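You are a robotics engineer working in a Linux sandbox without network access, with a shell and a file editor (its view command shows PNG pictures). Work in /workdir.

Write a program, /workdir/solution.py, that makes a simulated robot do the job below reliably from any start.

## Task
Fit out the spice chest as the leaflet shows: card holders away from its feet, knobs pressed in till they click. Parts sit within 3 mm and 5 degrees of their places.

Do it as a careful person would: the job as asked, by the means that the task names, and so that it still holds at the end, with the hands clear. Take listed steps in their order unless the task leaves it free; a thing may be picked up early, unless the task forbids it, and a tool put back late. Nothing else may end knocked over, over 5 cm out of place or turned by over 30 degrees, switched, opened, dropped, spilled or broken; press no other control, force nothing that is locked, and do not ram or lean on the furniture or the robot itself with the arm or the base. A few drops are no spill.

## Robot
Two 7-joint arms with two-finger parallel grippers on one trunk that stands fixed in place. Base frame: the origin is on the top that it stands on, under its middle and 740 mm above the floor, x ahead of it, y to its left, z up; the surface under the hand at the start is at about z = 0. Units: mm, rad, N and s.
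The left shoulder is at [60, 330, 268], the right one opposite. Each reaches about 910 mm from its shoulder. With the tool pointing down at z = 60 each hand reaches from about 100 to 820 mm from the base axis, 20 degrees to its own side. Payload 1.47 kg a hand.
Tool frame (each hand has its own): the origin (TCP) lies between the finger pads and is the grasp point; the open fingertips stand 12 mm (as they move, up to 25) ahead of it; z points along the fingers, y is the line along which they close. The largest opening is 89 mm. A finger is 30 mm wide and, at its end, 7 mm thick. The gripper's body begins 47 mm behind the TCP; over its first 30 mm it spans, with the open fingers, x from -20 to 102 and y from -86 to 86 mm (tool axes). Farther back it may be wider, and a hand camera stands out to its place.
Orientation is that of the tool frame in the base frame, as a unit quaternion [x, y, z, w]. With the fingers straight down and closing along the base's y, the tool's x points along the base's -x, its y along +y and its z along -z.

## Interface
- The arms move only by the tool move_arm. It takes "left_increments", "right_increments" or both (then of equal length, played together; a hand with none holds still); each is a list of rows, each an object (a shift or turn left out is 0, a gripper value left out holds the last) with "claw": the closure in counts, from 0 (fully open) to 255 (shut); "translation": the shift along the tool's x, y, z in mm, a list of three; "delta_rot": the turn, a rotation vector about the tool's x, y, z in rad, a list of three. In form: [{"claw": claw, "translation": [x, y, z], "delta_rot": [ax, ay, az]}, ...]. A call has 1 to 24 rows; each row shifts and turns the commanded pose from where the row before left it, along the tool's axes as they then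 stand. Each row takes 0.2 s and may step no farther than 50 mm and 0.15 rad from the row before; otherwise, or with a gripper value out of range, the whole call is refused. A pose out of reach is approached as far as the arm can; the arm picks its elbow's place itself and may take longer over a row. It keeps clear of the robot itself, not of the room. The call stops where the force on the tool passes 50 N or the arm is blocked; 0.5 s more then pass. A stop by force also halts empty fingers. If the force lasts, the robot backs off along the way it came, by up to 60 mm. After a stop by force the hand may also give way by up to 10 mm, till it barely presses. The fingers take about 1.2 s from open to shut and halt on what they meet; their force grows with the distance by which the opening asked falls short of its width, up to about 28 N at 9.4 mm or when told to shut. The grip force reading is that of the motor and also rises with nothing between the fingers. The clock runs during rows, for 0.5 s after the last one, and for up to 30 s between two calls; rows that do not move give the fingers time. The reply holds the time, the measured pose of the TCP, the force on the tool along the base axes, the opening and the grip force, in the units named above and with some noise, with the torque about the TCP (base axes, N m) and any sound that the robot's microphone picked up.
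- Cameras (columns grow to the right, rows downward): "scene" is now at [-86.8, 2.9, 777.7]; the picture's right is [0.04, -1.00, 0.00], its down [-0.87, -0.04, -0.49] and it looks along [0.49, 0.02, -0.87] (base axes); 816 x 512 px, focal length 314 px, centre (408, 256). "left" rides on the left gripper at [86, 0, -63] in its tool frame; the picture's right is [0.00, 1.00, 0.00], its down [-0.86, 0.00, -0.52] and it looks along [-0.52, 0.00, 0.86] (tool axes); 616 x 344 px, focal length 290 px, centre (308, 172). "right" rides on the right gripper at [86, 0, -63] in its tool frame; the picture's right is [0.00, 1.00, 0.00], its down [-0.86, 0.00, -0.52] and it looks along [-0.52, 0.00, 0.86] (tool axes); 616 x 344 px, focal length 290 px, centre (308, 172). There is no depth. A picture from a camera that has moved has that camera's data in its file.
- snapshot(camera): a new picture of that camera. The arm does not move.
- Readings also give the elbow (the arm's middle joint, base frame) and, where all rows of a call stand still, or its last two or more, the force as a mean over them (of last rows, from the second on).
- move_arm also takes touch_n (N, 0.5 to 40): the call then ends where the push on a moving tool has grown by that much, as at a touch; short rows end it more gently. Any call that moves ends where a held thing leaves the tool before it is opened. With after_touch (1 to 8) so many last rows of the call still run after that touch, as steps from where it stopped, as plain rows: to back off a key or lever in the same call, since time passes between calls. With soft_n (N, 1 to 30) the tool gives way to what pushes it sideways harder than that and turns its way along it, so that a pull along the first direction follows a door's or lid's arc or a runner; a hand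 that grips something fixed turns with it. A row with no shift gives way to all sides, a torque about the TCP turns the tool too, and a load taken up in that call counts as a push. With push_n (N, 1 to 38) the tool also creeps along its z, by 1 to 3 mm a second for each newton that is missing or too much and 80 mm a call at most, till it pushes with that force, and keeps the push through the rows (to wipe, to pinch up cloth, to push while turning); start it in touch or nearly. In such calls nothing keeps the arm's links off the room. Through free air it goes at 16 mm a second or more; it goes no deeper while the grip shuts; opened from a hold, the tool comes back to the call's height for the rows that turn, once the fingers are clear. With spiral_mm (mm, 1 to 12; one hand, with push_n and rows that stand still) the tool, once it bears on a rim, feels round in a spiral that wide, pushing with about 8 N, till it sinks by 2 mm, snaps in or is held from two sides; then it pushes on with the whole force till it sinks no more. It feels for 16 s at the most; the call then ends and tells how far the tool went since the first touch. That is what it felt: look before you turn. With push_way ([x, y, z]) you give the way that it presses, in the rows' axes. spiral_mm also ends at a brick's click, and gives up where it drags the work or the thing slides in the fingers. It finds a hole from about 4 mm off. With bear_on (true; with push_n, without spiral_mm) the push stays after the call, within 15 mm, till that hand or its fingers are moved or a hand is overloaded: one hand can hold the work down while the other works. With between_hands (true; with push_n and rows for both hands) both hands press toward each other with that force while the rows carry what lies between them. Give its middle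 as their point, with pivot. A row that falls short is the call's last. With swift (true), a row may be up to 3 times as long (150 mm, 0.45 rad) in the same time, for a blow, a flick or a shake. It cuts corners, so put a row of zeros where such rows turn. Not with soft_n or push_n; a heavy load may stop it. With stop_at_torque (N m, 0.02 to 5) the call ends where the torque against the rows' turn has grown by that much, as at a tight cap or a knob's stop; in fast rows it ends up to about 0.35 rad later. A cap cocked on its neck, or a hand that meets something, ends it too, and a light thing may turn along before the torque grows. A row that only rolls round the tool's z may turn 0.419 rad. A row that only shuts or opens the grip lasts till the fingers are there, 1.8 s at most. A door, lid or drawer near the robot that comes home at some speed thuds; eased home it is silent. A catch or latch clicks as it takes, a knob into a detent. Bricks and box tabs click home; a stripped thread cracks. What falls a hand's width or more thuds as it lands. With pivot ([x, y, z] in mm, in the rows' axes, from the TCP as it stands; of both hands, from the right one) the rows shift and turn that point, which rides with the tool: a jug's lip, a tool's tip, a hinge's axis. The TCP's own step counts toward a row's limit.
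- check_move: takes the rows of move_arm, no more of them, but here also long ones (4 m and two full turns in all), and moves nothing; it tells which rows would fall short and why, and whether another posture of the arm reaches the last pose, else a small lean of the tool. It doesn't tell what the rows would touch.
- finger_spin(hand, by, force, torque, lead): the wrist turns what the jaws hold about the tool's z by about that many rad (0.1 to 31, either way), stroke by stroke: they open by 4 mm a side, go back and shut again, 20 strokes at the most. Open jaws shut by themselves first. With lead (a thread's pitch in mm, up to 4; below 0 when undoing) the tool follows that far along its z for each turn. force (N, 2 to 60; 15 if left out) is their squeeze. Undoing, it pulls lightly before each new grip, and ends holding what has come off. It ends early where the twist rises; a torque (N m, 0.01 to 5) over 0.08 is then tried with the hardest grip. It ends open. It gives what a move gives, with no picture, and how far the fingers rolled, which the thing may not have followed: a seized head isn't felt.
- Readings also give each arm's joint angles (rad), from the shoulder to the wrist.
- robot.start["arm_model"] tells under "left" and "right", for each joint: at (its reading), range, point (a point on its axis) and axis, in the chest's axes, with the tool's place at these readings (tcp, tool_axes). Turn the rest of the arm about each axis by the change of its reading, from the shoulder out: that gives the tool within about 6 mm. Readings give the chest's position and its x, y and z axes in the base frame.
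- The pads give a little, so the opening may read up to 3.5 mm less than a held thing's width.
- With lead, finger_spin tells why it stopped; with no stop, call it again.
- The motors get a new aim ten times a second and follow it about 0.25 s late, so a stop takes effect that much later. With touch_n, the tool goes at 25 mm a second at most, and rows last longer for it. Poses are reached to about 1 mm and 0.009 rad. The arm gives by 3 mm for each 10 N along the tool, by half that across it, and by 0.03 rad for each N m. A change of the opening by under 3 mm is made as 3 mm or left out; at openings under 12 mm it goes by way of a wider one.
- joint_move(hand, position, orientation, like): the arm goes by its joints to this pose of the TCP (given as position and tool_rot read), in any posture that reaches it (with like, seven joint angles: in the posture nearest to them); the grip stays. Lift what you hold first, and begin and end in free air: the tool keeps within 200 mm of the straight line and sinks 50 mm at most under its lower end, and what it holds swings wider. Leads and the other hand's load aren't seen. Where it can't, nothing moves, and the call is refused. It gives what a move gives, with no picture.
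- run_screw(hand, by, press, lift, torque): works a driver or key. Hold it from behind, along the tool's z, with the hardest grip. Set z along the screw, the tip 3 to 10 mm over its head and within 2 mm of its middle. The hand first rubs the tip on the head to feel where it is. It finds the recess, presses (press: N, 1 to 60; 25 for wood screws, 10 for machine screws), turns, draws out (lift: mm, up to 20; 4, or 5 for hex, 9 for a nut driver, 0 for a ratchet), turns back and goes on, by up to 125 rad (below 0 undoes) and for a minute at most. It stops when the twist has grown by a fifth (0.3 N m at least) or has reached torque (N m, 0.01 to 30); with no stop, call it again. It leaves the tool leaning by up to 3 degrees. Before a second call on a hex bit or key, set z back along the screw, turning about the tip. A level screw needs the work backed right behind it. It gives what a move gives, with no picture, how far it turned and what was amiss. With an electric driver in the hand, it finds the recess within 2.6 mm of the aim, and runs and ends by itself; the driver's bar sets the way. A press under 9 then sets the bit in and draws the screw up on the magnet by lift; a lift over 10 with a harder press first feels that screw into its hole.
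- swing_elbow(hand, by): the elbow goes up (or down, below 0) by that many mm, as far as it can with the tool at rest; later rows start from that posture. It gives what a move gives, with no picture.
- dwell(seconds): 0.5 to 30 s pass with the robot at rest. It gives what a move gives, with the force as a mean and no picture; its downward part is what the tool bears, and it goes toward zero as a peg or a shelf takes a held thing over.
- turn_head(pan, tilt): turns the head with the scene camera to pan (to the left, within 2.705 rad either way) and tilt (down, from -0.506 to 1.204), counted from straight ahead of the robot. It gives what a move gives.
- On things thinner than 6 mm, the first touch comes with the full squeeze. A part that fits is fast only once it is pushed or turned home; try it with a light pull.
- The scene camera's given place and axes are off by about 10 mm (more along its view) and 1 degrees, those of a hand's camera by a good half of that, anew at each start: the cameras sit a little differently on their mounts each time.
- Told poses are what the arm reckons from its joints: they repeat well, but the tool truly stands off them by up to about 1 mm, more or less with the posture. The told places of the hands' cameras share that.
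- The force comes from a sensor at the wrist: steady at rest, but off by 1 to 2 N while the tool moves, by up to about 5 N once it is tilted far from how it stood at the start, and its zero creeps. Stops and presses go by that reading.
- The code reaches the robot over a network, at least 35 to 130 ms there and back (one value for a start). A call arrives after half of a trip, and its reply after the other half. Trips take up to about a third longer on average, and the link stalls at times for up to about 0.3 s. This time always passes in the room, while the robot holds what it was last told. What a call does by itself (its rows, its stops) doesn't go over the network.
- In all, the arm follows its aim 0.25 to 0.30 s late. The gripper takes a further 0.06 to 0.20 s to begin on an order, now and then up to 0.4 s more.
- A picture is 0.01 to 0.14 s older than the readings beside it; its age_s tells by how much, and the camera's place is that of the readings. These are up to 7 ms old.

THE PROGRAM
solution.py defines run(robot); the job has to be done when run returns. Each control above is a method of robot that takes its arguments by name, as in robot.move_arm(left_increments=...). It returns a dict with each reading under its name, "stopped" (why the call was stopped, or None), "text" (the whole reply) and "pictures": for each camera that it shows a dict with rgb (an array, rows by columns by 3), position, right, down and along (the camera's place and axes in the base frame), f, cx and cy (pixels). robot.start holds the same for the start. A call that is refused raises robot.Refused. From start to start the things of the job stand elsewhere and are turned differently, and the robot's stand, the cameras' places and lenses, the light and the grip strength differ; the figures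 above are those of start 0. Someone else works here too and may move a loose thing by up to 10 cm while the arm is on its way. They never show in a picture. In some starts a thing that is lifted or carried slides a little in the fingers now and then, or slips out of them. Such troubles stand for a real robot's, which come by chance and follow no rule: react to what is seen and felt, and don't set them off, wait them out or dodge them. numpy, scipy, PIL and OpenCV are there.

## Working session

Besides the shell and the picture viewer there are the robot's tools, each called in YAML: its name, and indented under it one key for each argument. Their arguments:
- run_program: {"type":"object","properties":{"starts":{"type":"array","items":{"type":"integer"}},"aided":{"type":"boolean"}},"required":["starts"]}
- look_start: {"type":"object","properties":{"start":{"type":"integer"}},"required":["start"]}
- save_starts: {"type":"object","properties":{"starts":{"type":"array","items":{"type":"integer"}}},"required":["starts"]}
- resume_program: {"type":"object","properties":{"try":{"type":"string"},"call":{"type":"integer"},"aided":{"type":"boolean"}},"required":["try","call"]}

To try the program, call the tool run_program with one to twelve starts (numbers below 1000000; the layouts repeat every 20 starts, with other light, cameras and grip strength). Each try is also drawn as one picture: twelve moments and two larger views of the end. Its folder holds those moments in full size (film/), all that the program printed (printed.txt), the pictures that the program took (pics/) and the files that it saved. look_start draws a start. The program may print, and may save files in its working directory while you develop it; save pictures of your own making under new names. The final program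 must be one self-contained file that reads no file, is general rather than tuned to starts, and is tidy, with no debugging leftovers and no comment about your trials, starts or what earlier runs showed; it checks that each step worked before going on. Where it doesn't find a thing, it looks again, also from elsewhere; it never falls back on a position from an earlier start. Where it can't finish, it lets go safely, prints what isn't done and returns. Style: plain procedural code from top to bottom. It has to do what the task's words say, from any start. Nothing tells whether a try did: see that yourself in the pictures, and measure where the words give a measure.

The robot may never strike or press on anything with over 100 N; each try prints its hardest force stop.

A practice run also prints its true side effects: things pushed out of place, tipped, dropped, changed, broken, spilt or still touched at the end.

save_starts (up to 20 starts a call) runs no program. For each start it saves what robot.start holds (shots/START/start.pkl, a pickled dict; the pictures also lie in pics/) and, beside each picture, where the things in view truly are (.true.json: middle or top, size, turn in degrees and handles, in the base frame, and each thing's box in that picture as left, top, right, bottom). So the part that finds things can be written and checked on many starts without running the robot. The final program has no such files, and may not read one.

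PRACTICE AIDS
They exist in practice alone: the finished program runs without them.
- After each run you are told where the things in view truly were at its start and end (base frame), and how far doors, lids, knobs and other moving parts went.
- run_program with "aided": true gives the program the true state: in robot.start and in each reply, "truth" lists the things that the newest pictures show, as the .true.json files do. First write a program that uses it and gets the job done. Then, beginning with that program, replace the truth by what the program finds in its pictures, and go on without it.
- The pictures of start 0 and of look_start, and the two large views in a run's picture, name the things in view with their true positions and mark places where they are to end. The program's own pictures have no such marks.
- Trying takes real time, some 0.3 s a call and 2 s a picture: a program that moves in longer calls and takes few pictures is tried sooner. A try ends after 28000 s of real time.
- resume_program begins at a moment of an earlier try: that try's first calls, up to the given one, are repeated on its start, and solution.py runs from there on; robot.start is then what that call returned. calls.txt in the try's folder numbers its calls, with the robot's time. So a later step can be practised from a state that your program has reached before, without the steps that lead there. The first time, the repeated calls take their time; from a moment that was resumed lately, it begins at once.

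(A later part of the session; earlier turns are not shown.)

```bash
cd /workdir && ls && wc -l src/*.py
```

```text
dev
pics
runs
shots
solution.py
src
start0
  221 src/1_base.py
  162 src/2_world.py
  228 src/3_motion.py
  378 src/4_vision.py
  414 src/5_finding.py
  396 src/6_handling.py
  108 src/7_job.py
 1907 total
```

```bash
cd /workdir && cat src/1_base.py src/2_world.py
```

```text
"""Fits out the spice chest: long divider, short dividers, deep drawers, shallow drawers, knobs.

Poses are 4 x 4 matrices in mm. Every part is measured by fitting its model to pictures: where it
lies, again in the fingers, and once more in its place.
"""
import contextlib
import functools
import itertools

import cv2
import numpy as np
from scipy.optimize import least_squares
from scipy.sparse.csgraph import dijkstra
from scipy.spatial.transform import Rotation

HANDS = ("left", "right")
OTHER = {"left": "right", "right": "left"}
PARKED = np.array([0.0, -0.8, 0.0, 1.5, 0.0, 2.1, 0.0])
OPEN = 88.7
UP = np.array([0.0, 0.0, 1.0])


class Trouble(Exception):
    """A step did not work out."""


# ---------------------------------------------------------------- poses

def shift(x=0.0, y=0.0, z=0.0):
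    T = np.eye(4)
    T[:3, 3] = x, y, z
    return T


def twist(step):
    """The pose for three shifts and a rotation vector."""
    T = shift(*step[:3])
    T[:3, :3] = Rotation.from_rotvec(step[3:]).as_matrix()
    return T


def turn(axis, degrees):
    T = np.eye(4)
    i, j = {"x": (1, 2), "y": (2, 0), "z": (0, 1)}[axis]
    T[i, i] = T[j, j] = np.cos(np.radians(degrees))
    T[j, i] = np.sin(np.radians(degrees))
    T[i, j] = -T[j, i]
    return T


def inv(T):
    return np.linalg.inv(T)


def apply(T, points):
    return np.asarray(points, float) @ np.swapaxes(T[..., :3, :3], -1, -2) + (
        T[:3, 3] if T.ndim == 2 else T[..., None, :3, 3])


def unit(v):
    v = np.asarray(v, float)
    return v / np.maximum(np.linalg.norm(v, axis=-1, keepdims=True), 1e-9)


def rotation_vector(T):
    return Rotation.from_matrix(T[..., :3, :3]).as_rotvec()


def heading(T):
    return np.degrees(np.arctan2(T[1, 0], T[0, 0]))


def apart(A, B):
    """The distance in mm and the angle in degrees between two poses."""
    return np.linalg.norm(A[:3, 3] - B[:3, 3]), np.degrees(np.linalg.norm(rotation_vector(inv(A) @ B)))


def frame_of(origin, axes):
    T = shift(*origin)
    T[:3, :3] = Rotation.from_matrix(np.transpose(axes)).as_matrix()
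    return T


def frame_along(origin, z):
    """A pose at origin whose z axis is z."""
    x = unit(np.cross(np.eye(3)[np.argmin(np.abs(z))], z))
    return frame_of(origin, [x, np.cross(unit(z), x), unit(z)])


def raised(T, height):
    return shift(z=height) @ T


def backed(tools, distance):
    """Tool poses drawn back upward, as steeply as they can without the fingers moving sideways."""
    tools = np.array(tools)
    tools[..., :3, 3] += distance * unit(UP - tools[..., :3, 1] * tools[..., 2:3, 1])
    return tools


DOWN = turn("x", 180)


# ---------------------------------------------------------------- the arms

def arm_chain(model, trunk):
    """The fixed transforms between an arm's joints, from the robot's own description."""
    frames = [trunk @ frame_along(p, a) for p, a in zip(model["point"], model["axis"])]
    frames.append(trunk @ frame_of(model["tcp"], model["tool_axes"]))
    links = [frames[0]] + [inv(a) @ b for a, b in zip(frames, frames[1:])]
    return {"links": links, "at": np.array(model["at"]), "range": np.array(model["range"]),
            "side": np.sign(frames[0][2, 2]), "shoulder": frames[1][:3, 3]}


def forward(arm, q):
    """Tool poses, joint points and joint axes for rows of joint angles."""
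    q = np.reshape(q, (-1, 7)) - arm["at"]
    T = np.tile(arm["links"][0], (len(q), 1, 1))
    points, axes = np.empty((2, len(q), 7, 3))
    for i in range(7):
        points[:, i], axes[:, i] = T[:, :3, 3], T[:, :3, 2]
        c, s = np.cos(q[:, i, None]), np.sin(q[:, i, None])
        T[:, :, 0], T[:, :, 1] = c * T[:, :, 0] + s * T[:, :, 1], c * T[:, :, 1] - s * T[:, :, 0]
        T = T @ arm["links"][i + 1]
    return T, points, axes


def inverse(arm, goals, seeds, swivel=1.0, steps=30):
    """Joint angles near the seeds that reach the goals, and which of them do so clear of the limits."""
    q = np.array(seeds, float)
    low, high = arm["range"][:, 0] + 0.1, arm["range"][:, 1] - 0.1
    low[3] = 0.62
    ease = np.array([1, 1, swivel, 1, 1, 1, 1.0])
    todo = np.arange(len(q))
    for _ in range(steps):
        T, points, axes = forward(arm, q[todo])
        error = np.hstack([(goals[todo, :3, 3] - T[:, :3, 3]) / 300,
                           rotation_vector(goals[todo, :3, :3] @ T[:, :3, :3].transpose(0, 2, 1))])
        off = np.abs(error).max(1) > 5e-4
        todo = todo[off]
        if not len(todo):
            break
        J = np.concatenate([np.cross(axes[off], T[off, None, :3, 3] - points[off]) / 300, axes[off]], 2) * ease[:, None]
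        step = ease * (J @ np.linalg.solve(J.transpose(0, 2, 1) @ J + 1e-3 * np.eye(6), error[off, :, None]))[..., 0]
        q[todo] += step * np.minimum(1, 0.5 / np.abs(step[:, :6]).max(1, keepdims=True).clip(1e-9))
        q[:, :6] = np.clip(q[:, :6], low[:6], high[:6])
    good = np.ones(len(q), bool)
    good[todo] = False
    if swivel < 1:
        q[:, 6] = (q[:, 6] + np.pi) % (2 * np.pi) - np.pi
    return q, good & (q[:, 6] > low[6]) & (q[:, 6] < high[6])


def postures(arm, goals, swivel):
    """Elbow-up postures for the goals, with the upper arm rolled by about swivel."""
    wrist = goals[:, :3, 3] - 240 * goals[:, :3, 2] - arm["shoulder"]
    seeds = np.tile([0.0, 0.2, swivel, 1.8, 0.0, 1.3, 0.0], (len(goals), 1))
    seeds[:, 0] = arm["side"] * np.arctan2(wrist[:, 1], wrist[:, 0]) - 0.8 * swivel
    T = forward(arm, seeds)[0]
    local = T[:, :3, :3].transpose(0, 2, 1) @ goals[:, :3, :3]
    seeds[:, 6] = arm["side"] * np.arctan2(local[:, 1, 0] - local[:, 0, 1], local[:, 0, 0] + local[:, 1, 1])
    return inverse(arm, goals, seeds, swivel=0.05)


# Balls that cover an arm: joint point, (axis, distance along it) twice, radius.
ARM_BALLS = [(1, 1, 0, 2, 0, 50), (1, 1, 40, 2, 0, 50), (1, 1, 78, 2, 0, 52), (1, 1, 78, 2, 50, 52),
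             (1, 1, 78, 2, 100, 52), (1, 1, 40, 2, 105, 50), (1, 1, 0, 2, 120, 48), (1, 1, 0, 2, 170, 47),
             (1, 1, 0, 2, 215, 47), (1, 1, 20, 2, 260, 50), (3, 3, 25, 2, 0, 47), (3, 3, -25, 2, 0, 45),
             (3, 3, -72, 2, 0, 45), (4, 3, -72, 4, -300, 45), (4, 3, -30, 4, -270, 47), (4, 3, 0, 4, -255, 45),
             (4, 3, 0, 4, -210, 44), (4, 3, 0, 4, -165, 44), (4, 5, -35, 4, -115, 40), (4, 5, -62, 4, -60, 38),
             (5, 5, -55, 6, 0, 42), (5, 5, -5, 6, 0, 46), (6, 5, 0, 6, -105, 48), (6, 5, 0, 6, -55, 46),
             (6, 5, 0, 6, -5, 44)]


def arm_balls(arm, q):
    """Tool poses and the balls (x, y, z, radius) round the arm's links."""
    T, points, axes = forward(arm, q)
    axes = axes * arm["side"]
    balls = np.empty((len(T), len(ARM_BALLS), 4))
    for k, (joint, a, along_a, b, along_b, radius) in enumerate(ARM_BALLS):
        balls[:, k, :3] = points[:, joint] + along_a * axes[:, a] + along_b * axes[:, b]
        balls[:, k, 3] = radius
    return T, balls


def tip_reach(width):
    """How far the fingertips stand ahead of the TCP: they swing on 55 mm links."""
    return np.sqrt(55.0 ** 2 - (width / 2 - 8.9) ** 2) - 30.0


def hand_balls(width):
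    """The balls round the gripper at an opening, in tool axes."""
    tip, half = tip_reach(width), width / 2
    balls = []
    for s in (-1, 1):
        balls += [(x, s * (half + 3.5), tip - z, 3.5) for x in (-12.5, -6, 0, 6, 12.5) for z in (3.5, 10)]
        balls += [(x, s * (half + 6.5), tip - z, 7) for x in (-10, 0, 10) for z in (19, 29, 39)]
        balls += [(x, s * (half + 10), tip - 50, 11) for x in (-8, 8)]
        balls += [(0, s * (half + 24), tip - 62, 13), (0, s * (half + 35), tip - 76, 14)]
        balls += [(x, s * y, -57, 13) for x in (-16, 16) for y in (14, 40)]
        balls += [(0, s * 22, z, 37) for z in (-85, -120)]
    balls += [(-46, 0, -95, 22), (-46, 0, -115, 22), (0, 0, -150, 42), (94, 0, -79, 22), (72, 0, -96, 12),
              (52, 0, -110, 12)]
    return np.array(balls, float)


def carried(T, balls):
    """Balls given in tool axes, at tool poses T."""
    radii = np.broadcast_to(balls[:, 3:], (len(T), len(balls), 1))
    return np.concatenate([apply(T, balls[:, :3]), radii], 2)


def own_gap(arm, q, balls):
    """The gap between balls that ride on the tool and the same arm's column, shoulder and upper arm."""
    gap, folded = np.full(len(q), 60.0), q[:, 3] > 1.9
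    if folded.any():
        T, links = arm_balls(arm, q[folded])
        column = links[:, :1] - [(0, 0, depth, 0) for depth in (45, 90, 135)]
        one, other = carried(T, balls)[:, :, None], np.hstack([column, links[:, :10]])[:, None]
        gap[folded] = (np.linalg.norm(one[..., :3] - other[..., :3], axis=3) - one[..., 3] - other[..., 3]).min((1, 2))
    return gap


# ---------------------------------------------------------------- the things

RIM = 80.0
HEIGHT = 74.0
COLUMNS = (-60.0, 0.0, 60.0)
ROWS = {"deep drawer": -23.0, "shallow drawer": 37.0}
DEPTHS = {"deep drawer": 61.0, "shallow drawer": 45.0}
HOLE = -4.0   # where a drawer's knob goes, from the middle of its front toward the card holder
DIVIDERS = ("long divider", "short divider")
DRAWERS = tuple(ROWS)
# The knob's outline from its tip to its crown: height above the shoulder it seats on, and radius.
KNOB = np.array([(-8, 0), (-8, 2.3), (-6.2, 3.8), (0, 3.8), (0, 7), (1.7, 7), (3.8, 5), (6.8, 5), (9.8, 9.5),
                 (18.3, 9.5), (21, 5.5), (22, 0)], float)
KNOB_HEAD = 14.0
RACK_SLOTS = (-65.0, 0.0, 65.0)
BLOCK_HOLES = [(x, y, 18.0) for x in (-42, 0, 42) for y in (-21, 21)]


def drawer_boxes(depth):
    y = depth / 2
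    return [(-26.5, 26.5, -y, y, -10, 0, "red"), (-26.25, 26.25, 0.25 - y, y - 2.5, -HEIGHT, -10, "wood")]


def chest_boxes():
    boxes = [(-98, 98, -65, 71, 0, 6), (-98, 98, -65, -57.5, 0, RIM), (-98, 98, 63.5, 71, 0, RIM),
             (-98, -90.5, -65, 71, 0, RIM), (90.5, 98, -65, 71, 0, RIM)]
    for x0, x1 in ((-91, -33.5), (-26.5, 26.5), (33.5, 91)):
        boxes += [(x0, x1, -58, -54, 0, RIM), (x0, x1, 60, 64, 0, RIM)]
    for y0, y1 in ((-58, 7.5), (14.5, 64)):
        boxes += [(-91, -87, y0, y1, 0, RIM), (87, 91, y0, y1, 0, RIM)]
    boxes.append((-104, 104, 70.9, 79, 0, 83))
    return [box + ("dark",) for box in boxes]


# Each thing as boxes (x from, to, y from, to, z from, to, colour). The origin of a divider or a drawer is the
# middle of its top. The chest's y runs away from its feet, a drawer's y toward its card holder.
SHAPES = {
    "chest": chest_boxes(),
    "long divider": [(-90, 90, -2.8, 2.8, -HEIGHT, -37, "wood")] + [
        (x0, x1, -2.8, 2.8, -38, 0, "wood") for x0, x1 in ((-90, -33.4), (-26.6, 26.6), (33.4, 90))],
    "short divider": [(-60, 60, -2.8, 2.8, -37, 0, "wood")] + [
        (x0, x1, -2.8, 2.8, -HEIGHT, -36, "wood") for x0, x1 in ((-60, 4.6), (11.4, 60))],
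    "deep drawer": drawer_boxes(DEPTHS["deep drawer"]),
    "shallow drawer": drawer_boxes(DEPTHS["shallow drawer"]),
    "knob": [(-7.5, 7.5, -7.5, 7.5, 0, 21, "brown"), (-3, 3, -3, 3, -7, 0, "brown")],
    "rack": [(-99, 99, -85, 85, 0, 6, "wood")],
    "full rack": [(-99, 99, -85, 85, 0, 6, "wood")] + [(-60, 60, y - 3, y + 3, 5, RIM, "wood") for y in RACK_SLOTS],
    "block": [(-65, 65, -42, 42, 0, 18, "wood")],
    "leaflet": [(-210, 210, 0, 297, -3, 0, "white")],
    "back board": [(-730, 730, 0, 18, 0, 405, "wood")],
    "clutter": [(-55, 55, -55, 55, 0, 100, "other")],
}
BORES = {"block": [(*hole, 4.5) for hole in BLOCK_HOLES], **{kind: [(0, HOLE, 0, 4.1)] for kind in DRAWERS}}
# What else belongs to a thing: the chest's feet and cleats, the rack's posts, the leaflet's prop.
BULK = {
    "chest": [(-83, -58, -79, -65, 0, 78), (58, 83, -79, -65, 0, 78),
              (-116, -98, -42, 42, 0, 22), (98, 116, -42, 42, 0, 22), (-42, 42, -83, -65, 0, 22), (-42, 42, 79, 97, 0, 22)],
    "rack": [(x - 12, x + 12, y + s - 5, y + s + 5, 0, 26) for x in (-43, 43) for y in RACK_SLOTS for s in (-9, 9)],
    "leaflet": [(-210, 210, 0, 297, -170, -3)],
    "back board": [(-2000, 2000, -12, 18, 0, 430)],
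}

COUNTS = {"long divider": 1, "short divider": 2, "deep drawer": 3, "shallow drawer": 3, "knob": 6}
MIDDLE = {kind: (0, 0, KNOB_HEAD if kind == "knob" else -HEIGHT / 2) for kind in COUNTS}
# The ways in which a part may lie, the handiest first.
RESTS = {kind: [np.eye(4), turn("x", 90), turn("x", -90), turn("y", 90), turn("y", -90), turn("x", 180)] for kind in COUNTS}
RESTS["knob"] = [turn("y", 76), turn("y", 180)]

S = {}        # the robot, its latest readings, its arms and what is known about its cameras
THINGS = []   # each with its kind and pose; a held one also with its hand and its pose in that hand


def new_thing(kind, pose):
    THINGS.append({"kind": kind, "pose": pose, "home": pose, "hand": None, "score": 1.0, "sure": False, "fails": 0,
                   "tried": [], "fell": False, "done": False})
    return THINGS[-1]


def forget(*things):
    THINGS[:] = [thing for thing in THINGS if not any(thing is one for one in things)]


def of_kind(*kinds):
    return [thing for thing in THINGS if thing["kind"] in kinds]


def loose(*kinds):
    return [thing for thing in of_kind(*kinds) if not thing["done"]]


def family(kind):
    """The kinds that look alike."""
    return DRAWERS if kind in DRAWERS else (kind,)


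def middle_of(thing):
    return apply(thing["pose"], MIDDLE[thing["kind"]])


def lowest(kind, pose):
    """The height of a part's lowest point."""
    if kind == "knob":
        return (pose[2, 3] + KNOB[:, 0] * pose[2, 2] - KNOB[:, 1] * np.hypot(*pose[2, :2])).min()
    return min(apply(pose, list(itertools.product(box[0:2], box[2:4], box[4:6])))[:, 2].min() for box in SHAPES[kind])


def resting(kind, tipped):
    """The pose of a part that lies so tipped on the bench, with its middle over the origin."""
    pose = tipped @ inv(shift(*MIDDLE[kind]))
    return raised(pose, -lowest(kind, pose))


def solid(pose, box, radius=0.0):
    """A box with rounded edges: the way into its axes, half its size, and the radius."""
    low, high = np.array(box[0:6:2], float), np.array(box[1:6:2], float)
    return inv(pose @ shift(*(low + high) / 2)), (high - low) / 2, radius


def solids_of(kind, pose):
    return [solid(pose, box) for box in SHAPES[kind] + BULK.get(kind, [])]


def robot_balls(hand, q):
    """A few balls round an arm and its hand."""
    T, balls = arm_balls(S["arms"][hand], q)
    gripper = np.array([(0, -45, -15, 35), (0, 45, -15, 35), (0, 0, -85, 70), (0, 0, -150, 45), (90, 0, -80, 30.0)])
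    return np.vstack([balls[0], carried(T, gripper)[0]])


def obstacles(hand, without=None, other=PARKED):
    """All that this hand's arm must not touch, the bench first, with the other arm in the given posture."""
    solids = [solid(np.eye(4), (-3000, 3000, -3000, 3000, -500, 0)), solid(np.eye(4), (-150, 25, -15, 15, 0, 800), 20)]
    solids += [solid(shift(*arm["shoulder"][:2]), (0, 0, 0, 0, 0, 110), 68) for arm in S["arms"].values()]
    for thing in THINGS:
        if thing is not without and thing["hand"] != hand:
            solids += solids_of(thing["kind"], thing["pose"])
    return solids + [solid(shift(*ball[:3]), (0,) * 6, ball[3] + 15) for ball in robot_balls(OTHER[hand], other)]


def clearance(balls, solids, enough=60.0):
    """For each row of balls, the smallest gap to the solids, up to enough."""
    gap = np.full(len(balls), float(enough))
    middle = balls[..., :3].mean(1)
    extent = (np.linalg.norm(balls[..., :3] - middle[:, None], axis=2) + balls[..., 3]).max(1)
    for into, half, radius in solids:
        rough = np.linalg.norm(np.maximum(np.abs(apply(into, middle)) - half, 0), axis=1) - radius - extent
        near = np.flatnonzero(rough < gap)
        if len(near):
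            outside = np.maximum(np.abs(apply(into, balls[near, :, :3])) - half, 0)
            gap[near] = np.minimum(gap[near], (np.linalg.norm(outside, axis=2) - radius - balls[near, :, 3]).min(1))
    return gap


def part_balls(kind, pose):
    """Small balls spread through a part."""
    balls = []
    for box in SHAPES[kind]:
        steps = [np.linspace(a + 2.9, b - 2.9, int((b - a) / 22) + 2) for a, b in zip(box[0:6:2], box[1:6:2])]
        balls += itertools.product(*steps, [2.9])
    return carried(pose[None], np.array(balls))[0]
```

```bash
cd /workdir && cat src/3_motion.py
```

```text
# ---------------------------------------------------------------- moving

def order(control, **arguments):
    """Calls a control and keeps its readings."""
    reply = getattr(S["robot"], control)(**arguments)
    S["reply"] = reply
    S["clicks"] += any(word in str(reply.get("heard")) for word in ("snap", "click"))
    for thing in THINGS:
        if thing["hand"]:
            thing["pose"] = tool(thing["hand"]) @ thing["held"]
    if reply["stopped"] and "as was asked" not in reply["stopped"]: log("   STOP:", reply["stopped"][:130]) #D
    return reply


def tool(hand):
    T = shift(*S["reply"][hand + "_position"])
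    T[:3, :3] = Rotation.from_quat(S["reply"][hand + "_tool_rot"]).as_matrix()
    return T


def joints(hand):
    return np.array(S["reply"][hand + "_joint angles"])


def opening(hand):
    return S["reply"][hand + "_grip_width"]


def force(hand):
    return np.array(S["reply"].get(hand + "_mean force", S["reply"][hand + "_contact_force"]))


def load_of(hand):
    return next((thing for thing in THINGS if thing["hand"] == hand), None)


def lose(thing, how):
    thing.update(hand=None, fell=True)
    forget(thing)
    raise Trouble(f"the {thing['kind']} {how}")


def check_load(hand):
    thing = load_of(hand)
    if thing and ("left the tool" in (S["reply"]["stopped"] or "") or opening(hand) < 2):
        lose(thing, "slipped out of the fingers")


def between(A, B, pace=45.0):
    """Poses on the straight way from A to B, each no more than one row from the last."""
    spin = rotation_vector(inv(A) @ B)
    count = int(max(apart(A, B)[0] / pace, np.linalg.norm(spin) / 0.14)) + 1
    way = []
    for share in np.arange(1, count + 1) / count:
        way.append(A @ twist(np.r_[0, 0, 0, spin * share]))
        way[-1][:3, 3] = A[:3, 3] + (B - A)[:3, 3] * share
    return way


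def glide(hand, *poses, pace=30.0, rest=0, **options):
    """Moves the tool straight through the poses. Gives the reason why it stopped short, if it did."""
    way = [S["aim"][hand]]
    for pose in poses:
        way += between(way[-1], pose, pace)
    steps = [inv(a) @ b for a, b in zip(way, way[1:])] + [np.eye(4)] * rest
    rows = [{"translation": step[:3, 3].tolist(), "delta_rot": rotation_vector(step).tolist()} for step in steps]
    for first in range(0, len(rows), 24):
        stopped = order("move_arm", **{hand + "_increments": rows[first:first + 24]}, **options)["stopped"]
        S["aim"][hand] = tool(hand) if stopped or "soft_n" in options else way[-1]
        check_load(hand)
        if stopped:
            return stopped
    return None


def set_fingers(hand, width):
    claw = int(np.clip(round((OPEN - width) / 0.349), 0, 255))
    order("move_arm", **{hand + "_increments": [{"claw": claw}]})


def posture_costs(hand, q, good, solids):
    """What speaks against each posture: things near the arm, joint limits, a stretched or folded arm, a straight wrist."""
    arm, costs = S["arms"][hand], np.full(len(q), np.inf)
    if good.any():
        q = q[good]
        gripper = hand_balls(OPEN)
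        gap = np.minimum(clearance(arm_balls(arm, q)[1], solids), own_gap(arm, q, gripper[gripper[:, 3] > 5]))
        spare = np.minimum(q - arm["range"][:, 0], arm["range"][:, 1] - q).min(1)
        excess = np.array([0.4 - spare, 0.95 - q[:, 3], q[:, 3] - 2.7, 0.45 - np.abs(q[:, 5])])
        costs[good] = np.where(gap > 12, 2 * (1 - gap / 60) ** 2, np.inf) + [6, 4, 6, 6] @ excess.clip(0)
    return costs


def reach(hand, goals, solids):
    """The best posture for each tool pose and its cost, which is infinite where there is none."""
    best, costs = np.zeros((len(goals), 7)), np.full(len(goals), np.inf)
    for swivel in (0.0, 0.5, -0.5, 1.0, -1.0):
        todo = np.flatnonzero(costs > abs(swivel) + 0.3)
        if len(todo):
            q, good = postures(S["arms"][hand], goals[todo], swivel)
            cost = abs(swivel) + posture_costs(hand, q, good, solids)
            better = cost < costs[todo]
            best[todo[better]], costs[todo[better]] = q[better], cost[better]
    return best, costs


def route(hand, goal, attempt):
    """Postures that lead to the goal posture with the arm, the hand and its load clear of everything.

    Each attempt after the first takes another detour.
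    """
    arm, solids, start = S["arms"][hand], obstacles(hand, other=joints(OTHER[hand])), joints(hand)
    balls, load = hand_balls(opening(hand)), load_of(hand)
    if load:
        balls = np.vstack([balls, part_balls(load["kind"], load["held"])])

    def bodies(q):
        T, links = arm_balls(arm, q)
        return links, carried(T, balls)

    def fitting(q, margin):
        """Which postures keep the margin. Near an end of the way that has less, it is enough to draw off."""
        good = own_gap(arm, q, balls) > least
        for body, end, room in zip(bodies(q), ends, rooms):
            moved = np.linalg.norm(body[:, None, :, :3] - end[..., :3], axis=3)
            body[..., 3] += np.minimum((room[:, None] + 0.1 * moved).min(1), margin)
            good &= clearance(body, solids, 1) > 0
        return good

    @functools.cache
    def free(a, b):
        q = np.linspace(nodes[a], nodes[b], int(np.abs((nodes[b] - nodes[a]) * sway).max() / 0.03) + 4)
        return fitting(q[2::7], margin).all() and fitting(q, margin).all()

    ends, sway = bodies(np.array([start, goal])), np.array([1, 1, 1, 1, 0.5, 0.5, 0.3])
    rooms = [clearance(end, solids, 23) - 3 for end in ends]
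    least = min(own_gap(arm, np.array([start, goal]), balls).min() - 3, 20)
    chance = np.random.default_rng(attempt)
    for margin, count in ((30, 0), (30, 150), (12, 400)):
        vias = (start + (goal - start) * chance.uniform(-0.3, 1.3, (count, 1)).clip(0, 1)
                + chance.normal(0, sway, (count, 7)) * chance.choice([0.12, 0.3, 0.6], (count, 1)))
        vias = vias[((vias > arm["range"][:, 0] + 0.12) & (vias < arm["range"][:, 1] - 0.12)).all(1) & (vias[:, 3] > 0.7)]
        vias = vias[(forward(arm, vias)[0][:, 2, 2] < -0.2) & fitting(vias, margin + 5)]
        nodes = np.vstack([start, goal, vias])
        lengths = np.linalg.norm(nodes[:, None] - nodes, axis=2) + 0.5
        if attempt > 1:
            lengths[0, 1] = lengths[1, 0] = np.inf
        free.cache_clear()
        for _ in range(2 * count + 1):
            after, way = dijkstra(lengths, indices=1, return_predecessors=True)[1], [0]
            while after[way[-1]] >= 0:
                way.append(after[way[-1]])
            blocked = next((step for step in zip(way, way[1:]) if not free(*step)), None)
            if not blocked:
                break
            lengths[blocked] = lengths[blocked[::-1]] = np.inf
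        if not blocked and way[-1] == 1:
            return nodes[way]
    raise Trouble("no free way for the arm")


def legs(arm, a, b):
    """Splits a swing until the tool keeps close to the straight line in each piece."""
    path = forward(arm, np.linspace(a, b, 9))[0][:, :3, 3]
    bow = path - np.linspace(path[0], path[-1], 9)
    if np.abs(b - a)[:6].max() < 1.2 and abs(b - a)[6] < 2.8 and np.abs(bow).max() < 80 and bow[:, 2].min() > -25:
        return [b]
    return legs(arm, a, (a + b) / 2) + legs(arm, (a + b) / 2, b)


def in_posture(hand, q, slack=30):
    """Whether every link of the arm is about where these joint angles put it."""
    wanted, found = arm_balls(S["arms"][hand], [q, joints(hand)])[1]
    return np.linalg.norm(wanted - found, axis=1).max() < slack and abs(joints(hand) - q)[4:].max() < 0.5


def swing(hand, q, pose):
    """One move by the joints. Tells whether the robot took it."""
    try:
        stopped = order("joint_move", hand=hand, position=pose[:3, 3].tolist(), like=q.tolist(),
                        orientation=Rotation.from_matrix(pose[:3, :3]).as_quat().tolist())["stopped"]
    except S["robot"].Refused:
        log("   refused", joints(hand), q) #D
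        return False
    S["aim"][hand] = tool(hand) if stopped else pose
    check_load(hand)
    if stopped:
        raise Trouble(f"the {hand} arm met something")
    return True


def travel(hand, goal, pose=None):
    """Swings the arm to a posture; pose is the exact tool pose that it stands for."""
    arm = S["arms"][hand]
    for attempt in range(5):
        way = route(hand, goal, attempt)
        stops = [q for a, b in zip(way, way[1:]) for q in legs(arm, a, b)]
        for q in stops:
            last = q is stops[-1]
            if not swing(hand, q, pose if last and pose is not None else forward(arm, q)[0][0]):
                break
            if not in_posture(hand, q, 60 if last else 30):
                log("   posture off", joints(hand) - q, q) #D
                break
        else:
            return
    raise Trouble(f"the {hand} arm cannot swing there")


def go(hand, pose):
    """Brings the tool to a pose by a free way, with the other arm parked."""
    q, cost = reach(hand, pose[None], obstacles(hand))
    if not np.isfinite(cost[0]):
        raise Trouble("out of reach")
    park(OTHER[hand])
    travel(hand, q[0], pose)


def park(hand):
    """Takes an arm out of the way. If it cannot swing from where it is, it first feels its way up and forward."""
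    if not in_posture(hand, PARKED):
        try:
            travel(hand, PARKED)
        except Trouble:
            glide(hand, shift(40, 0, 90) @ tool(hand), pace=5, touch_n=8)
            travel(hand, PARKED)
```

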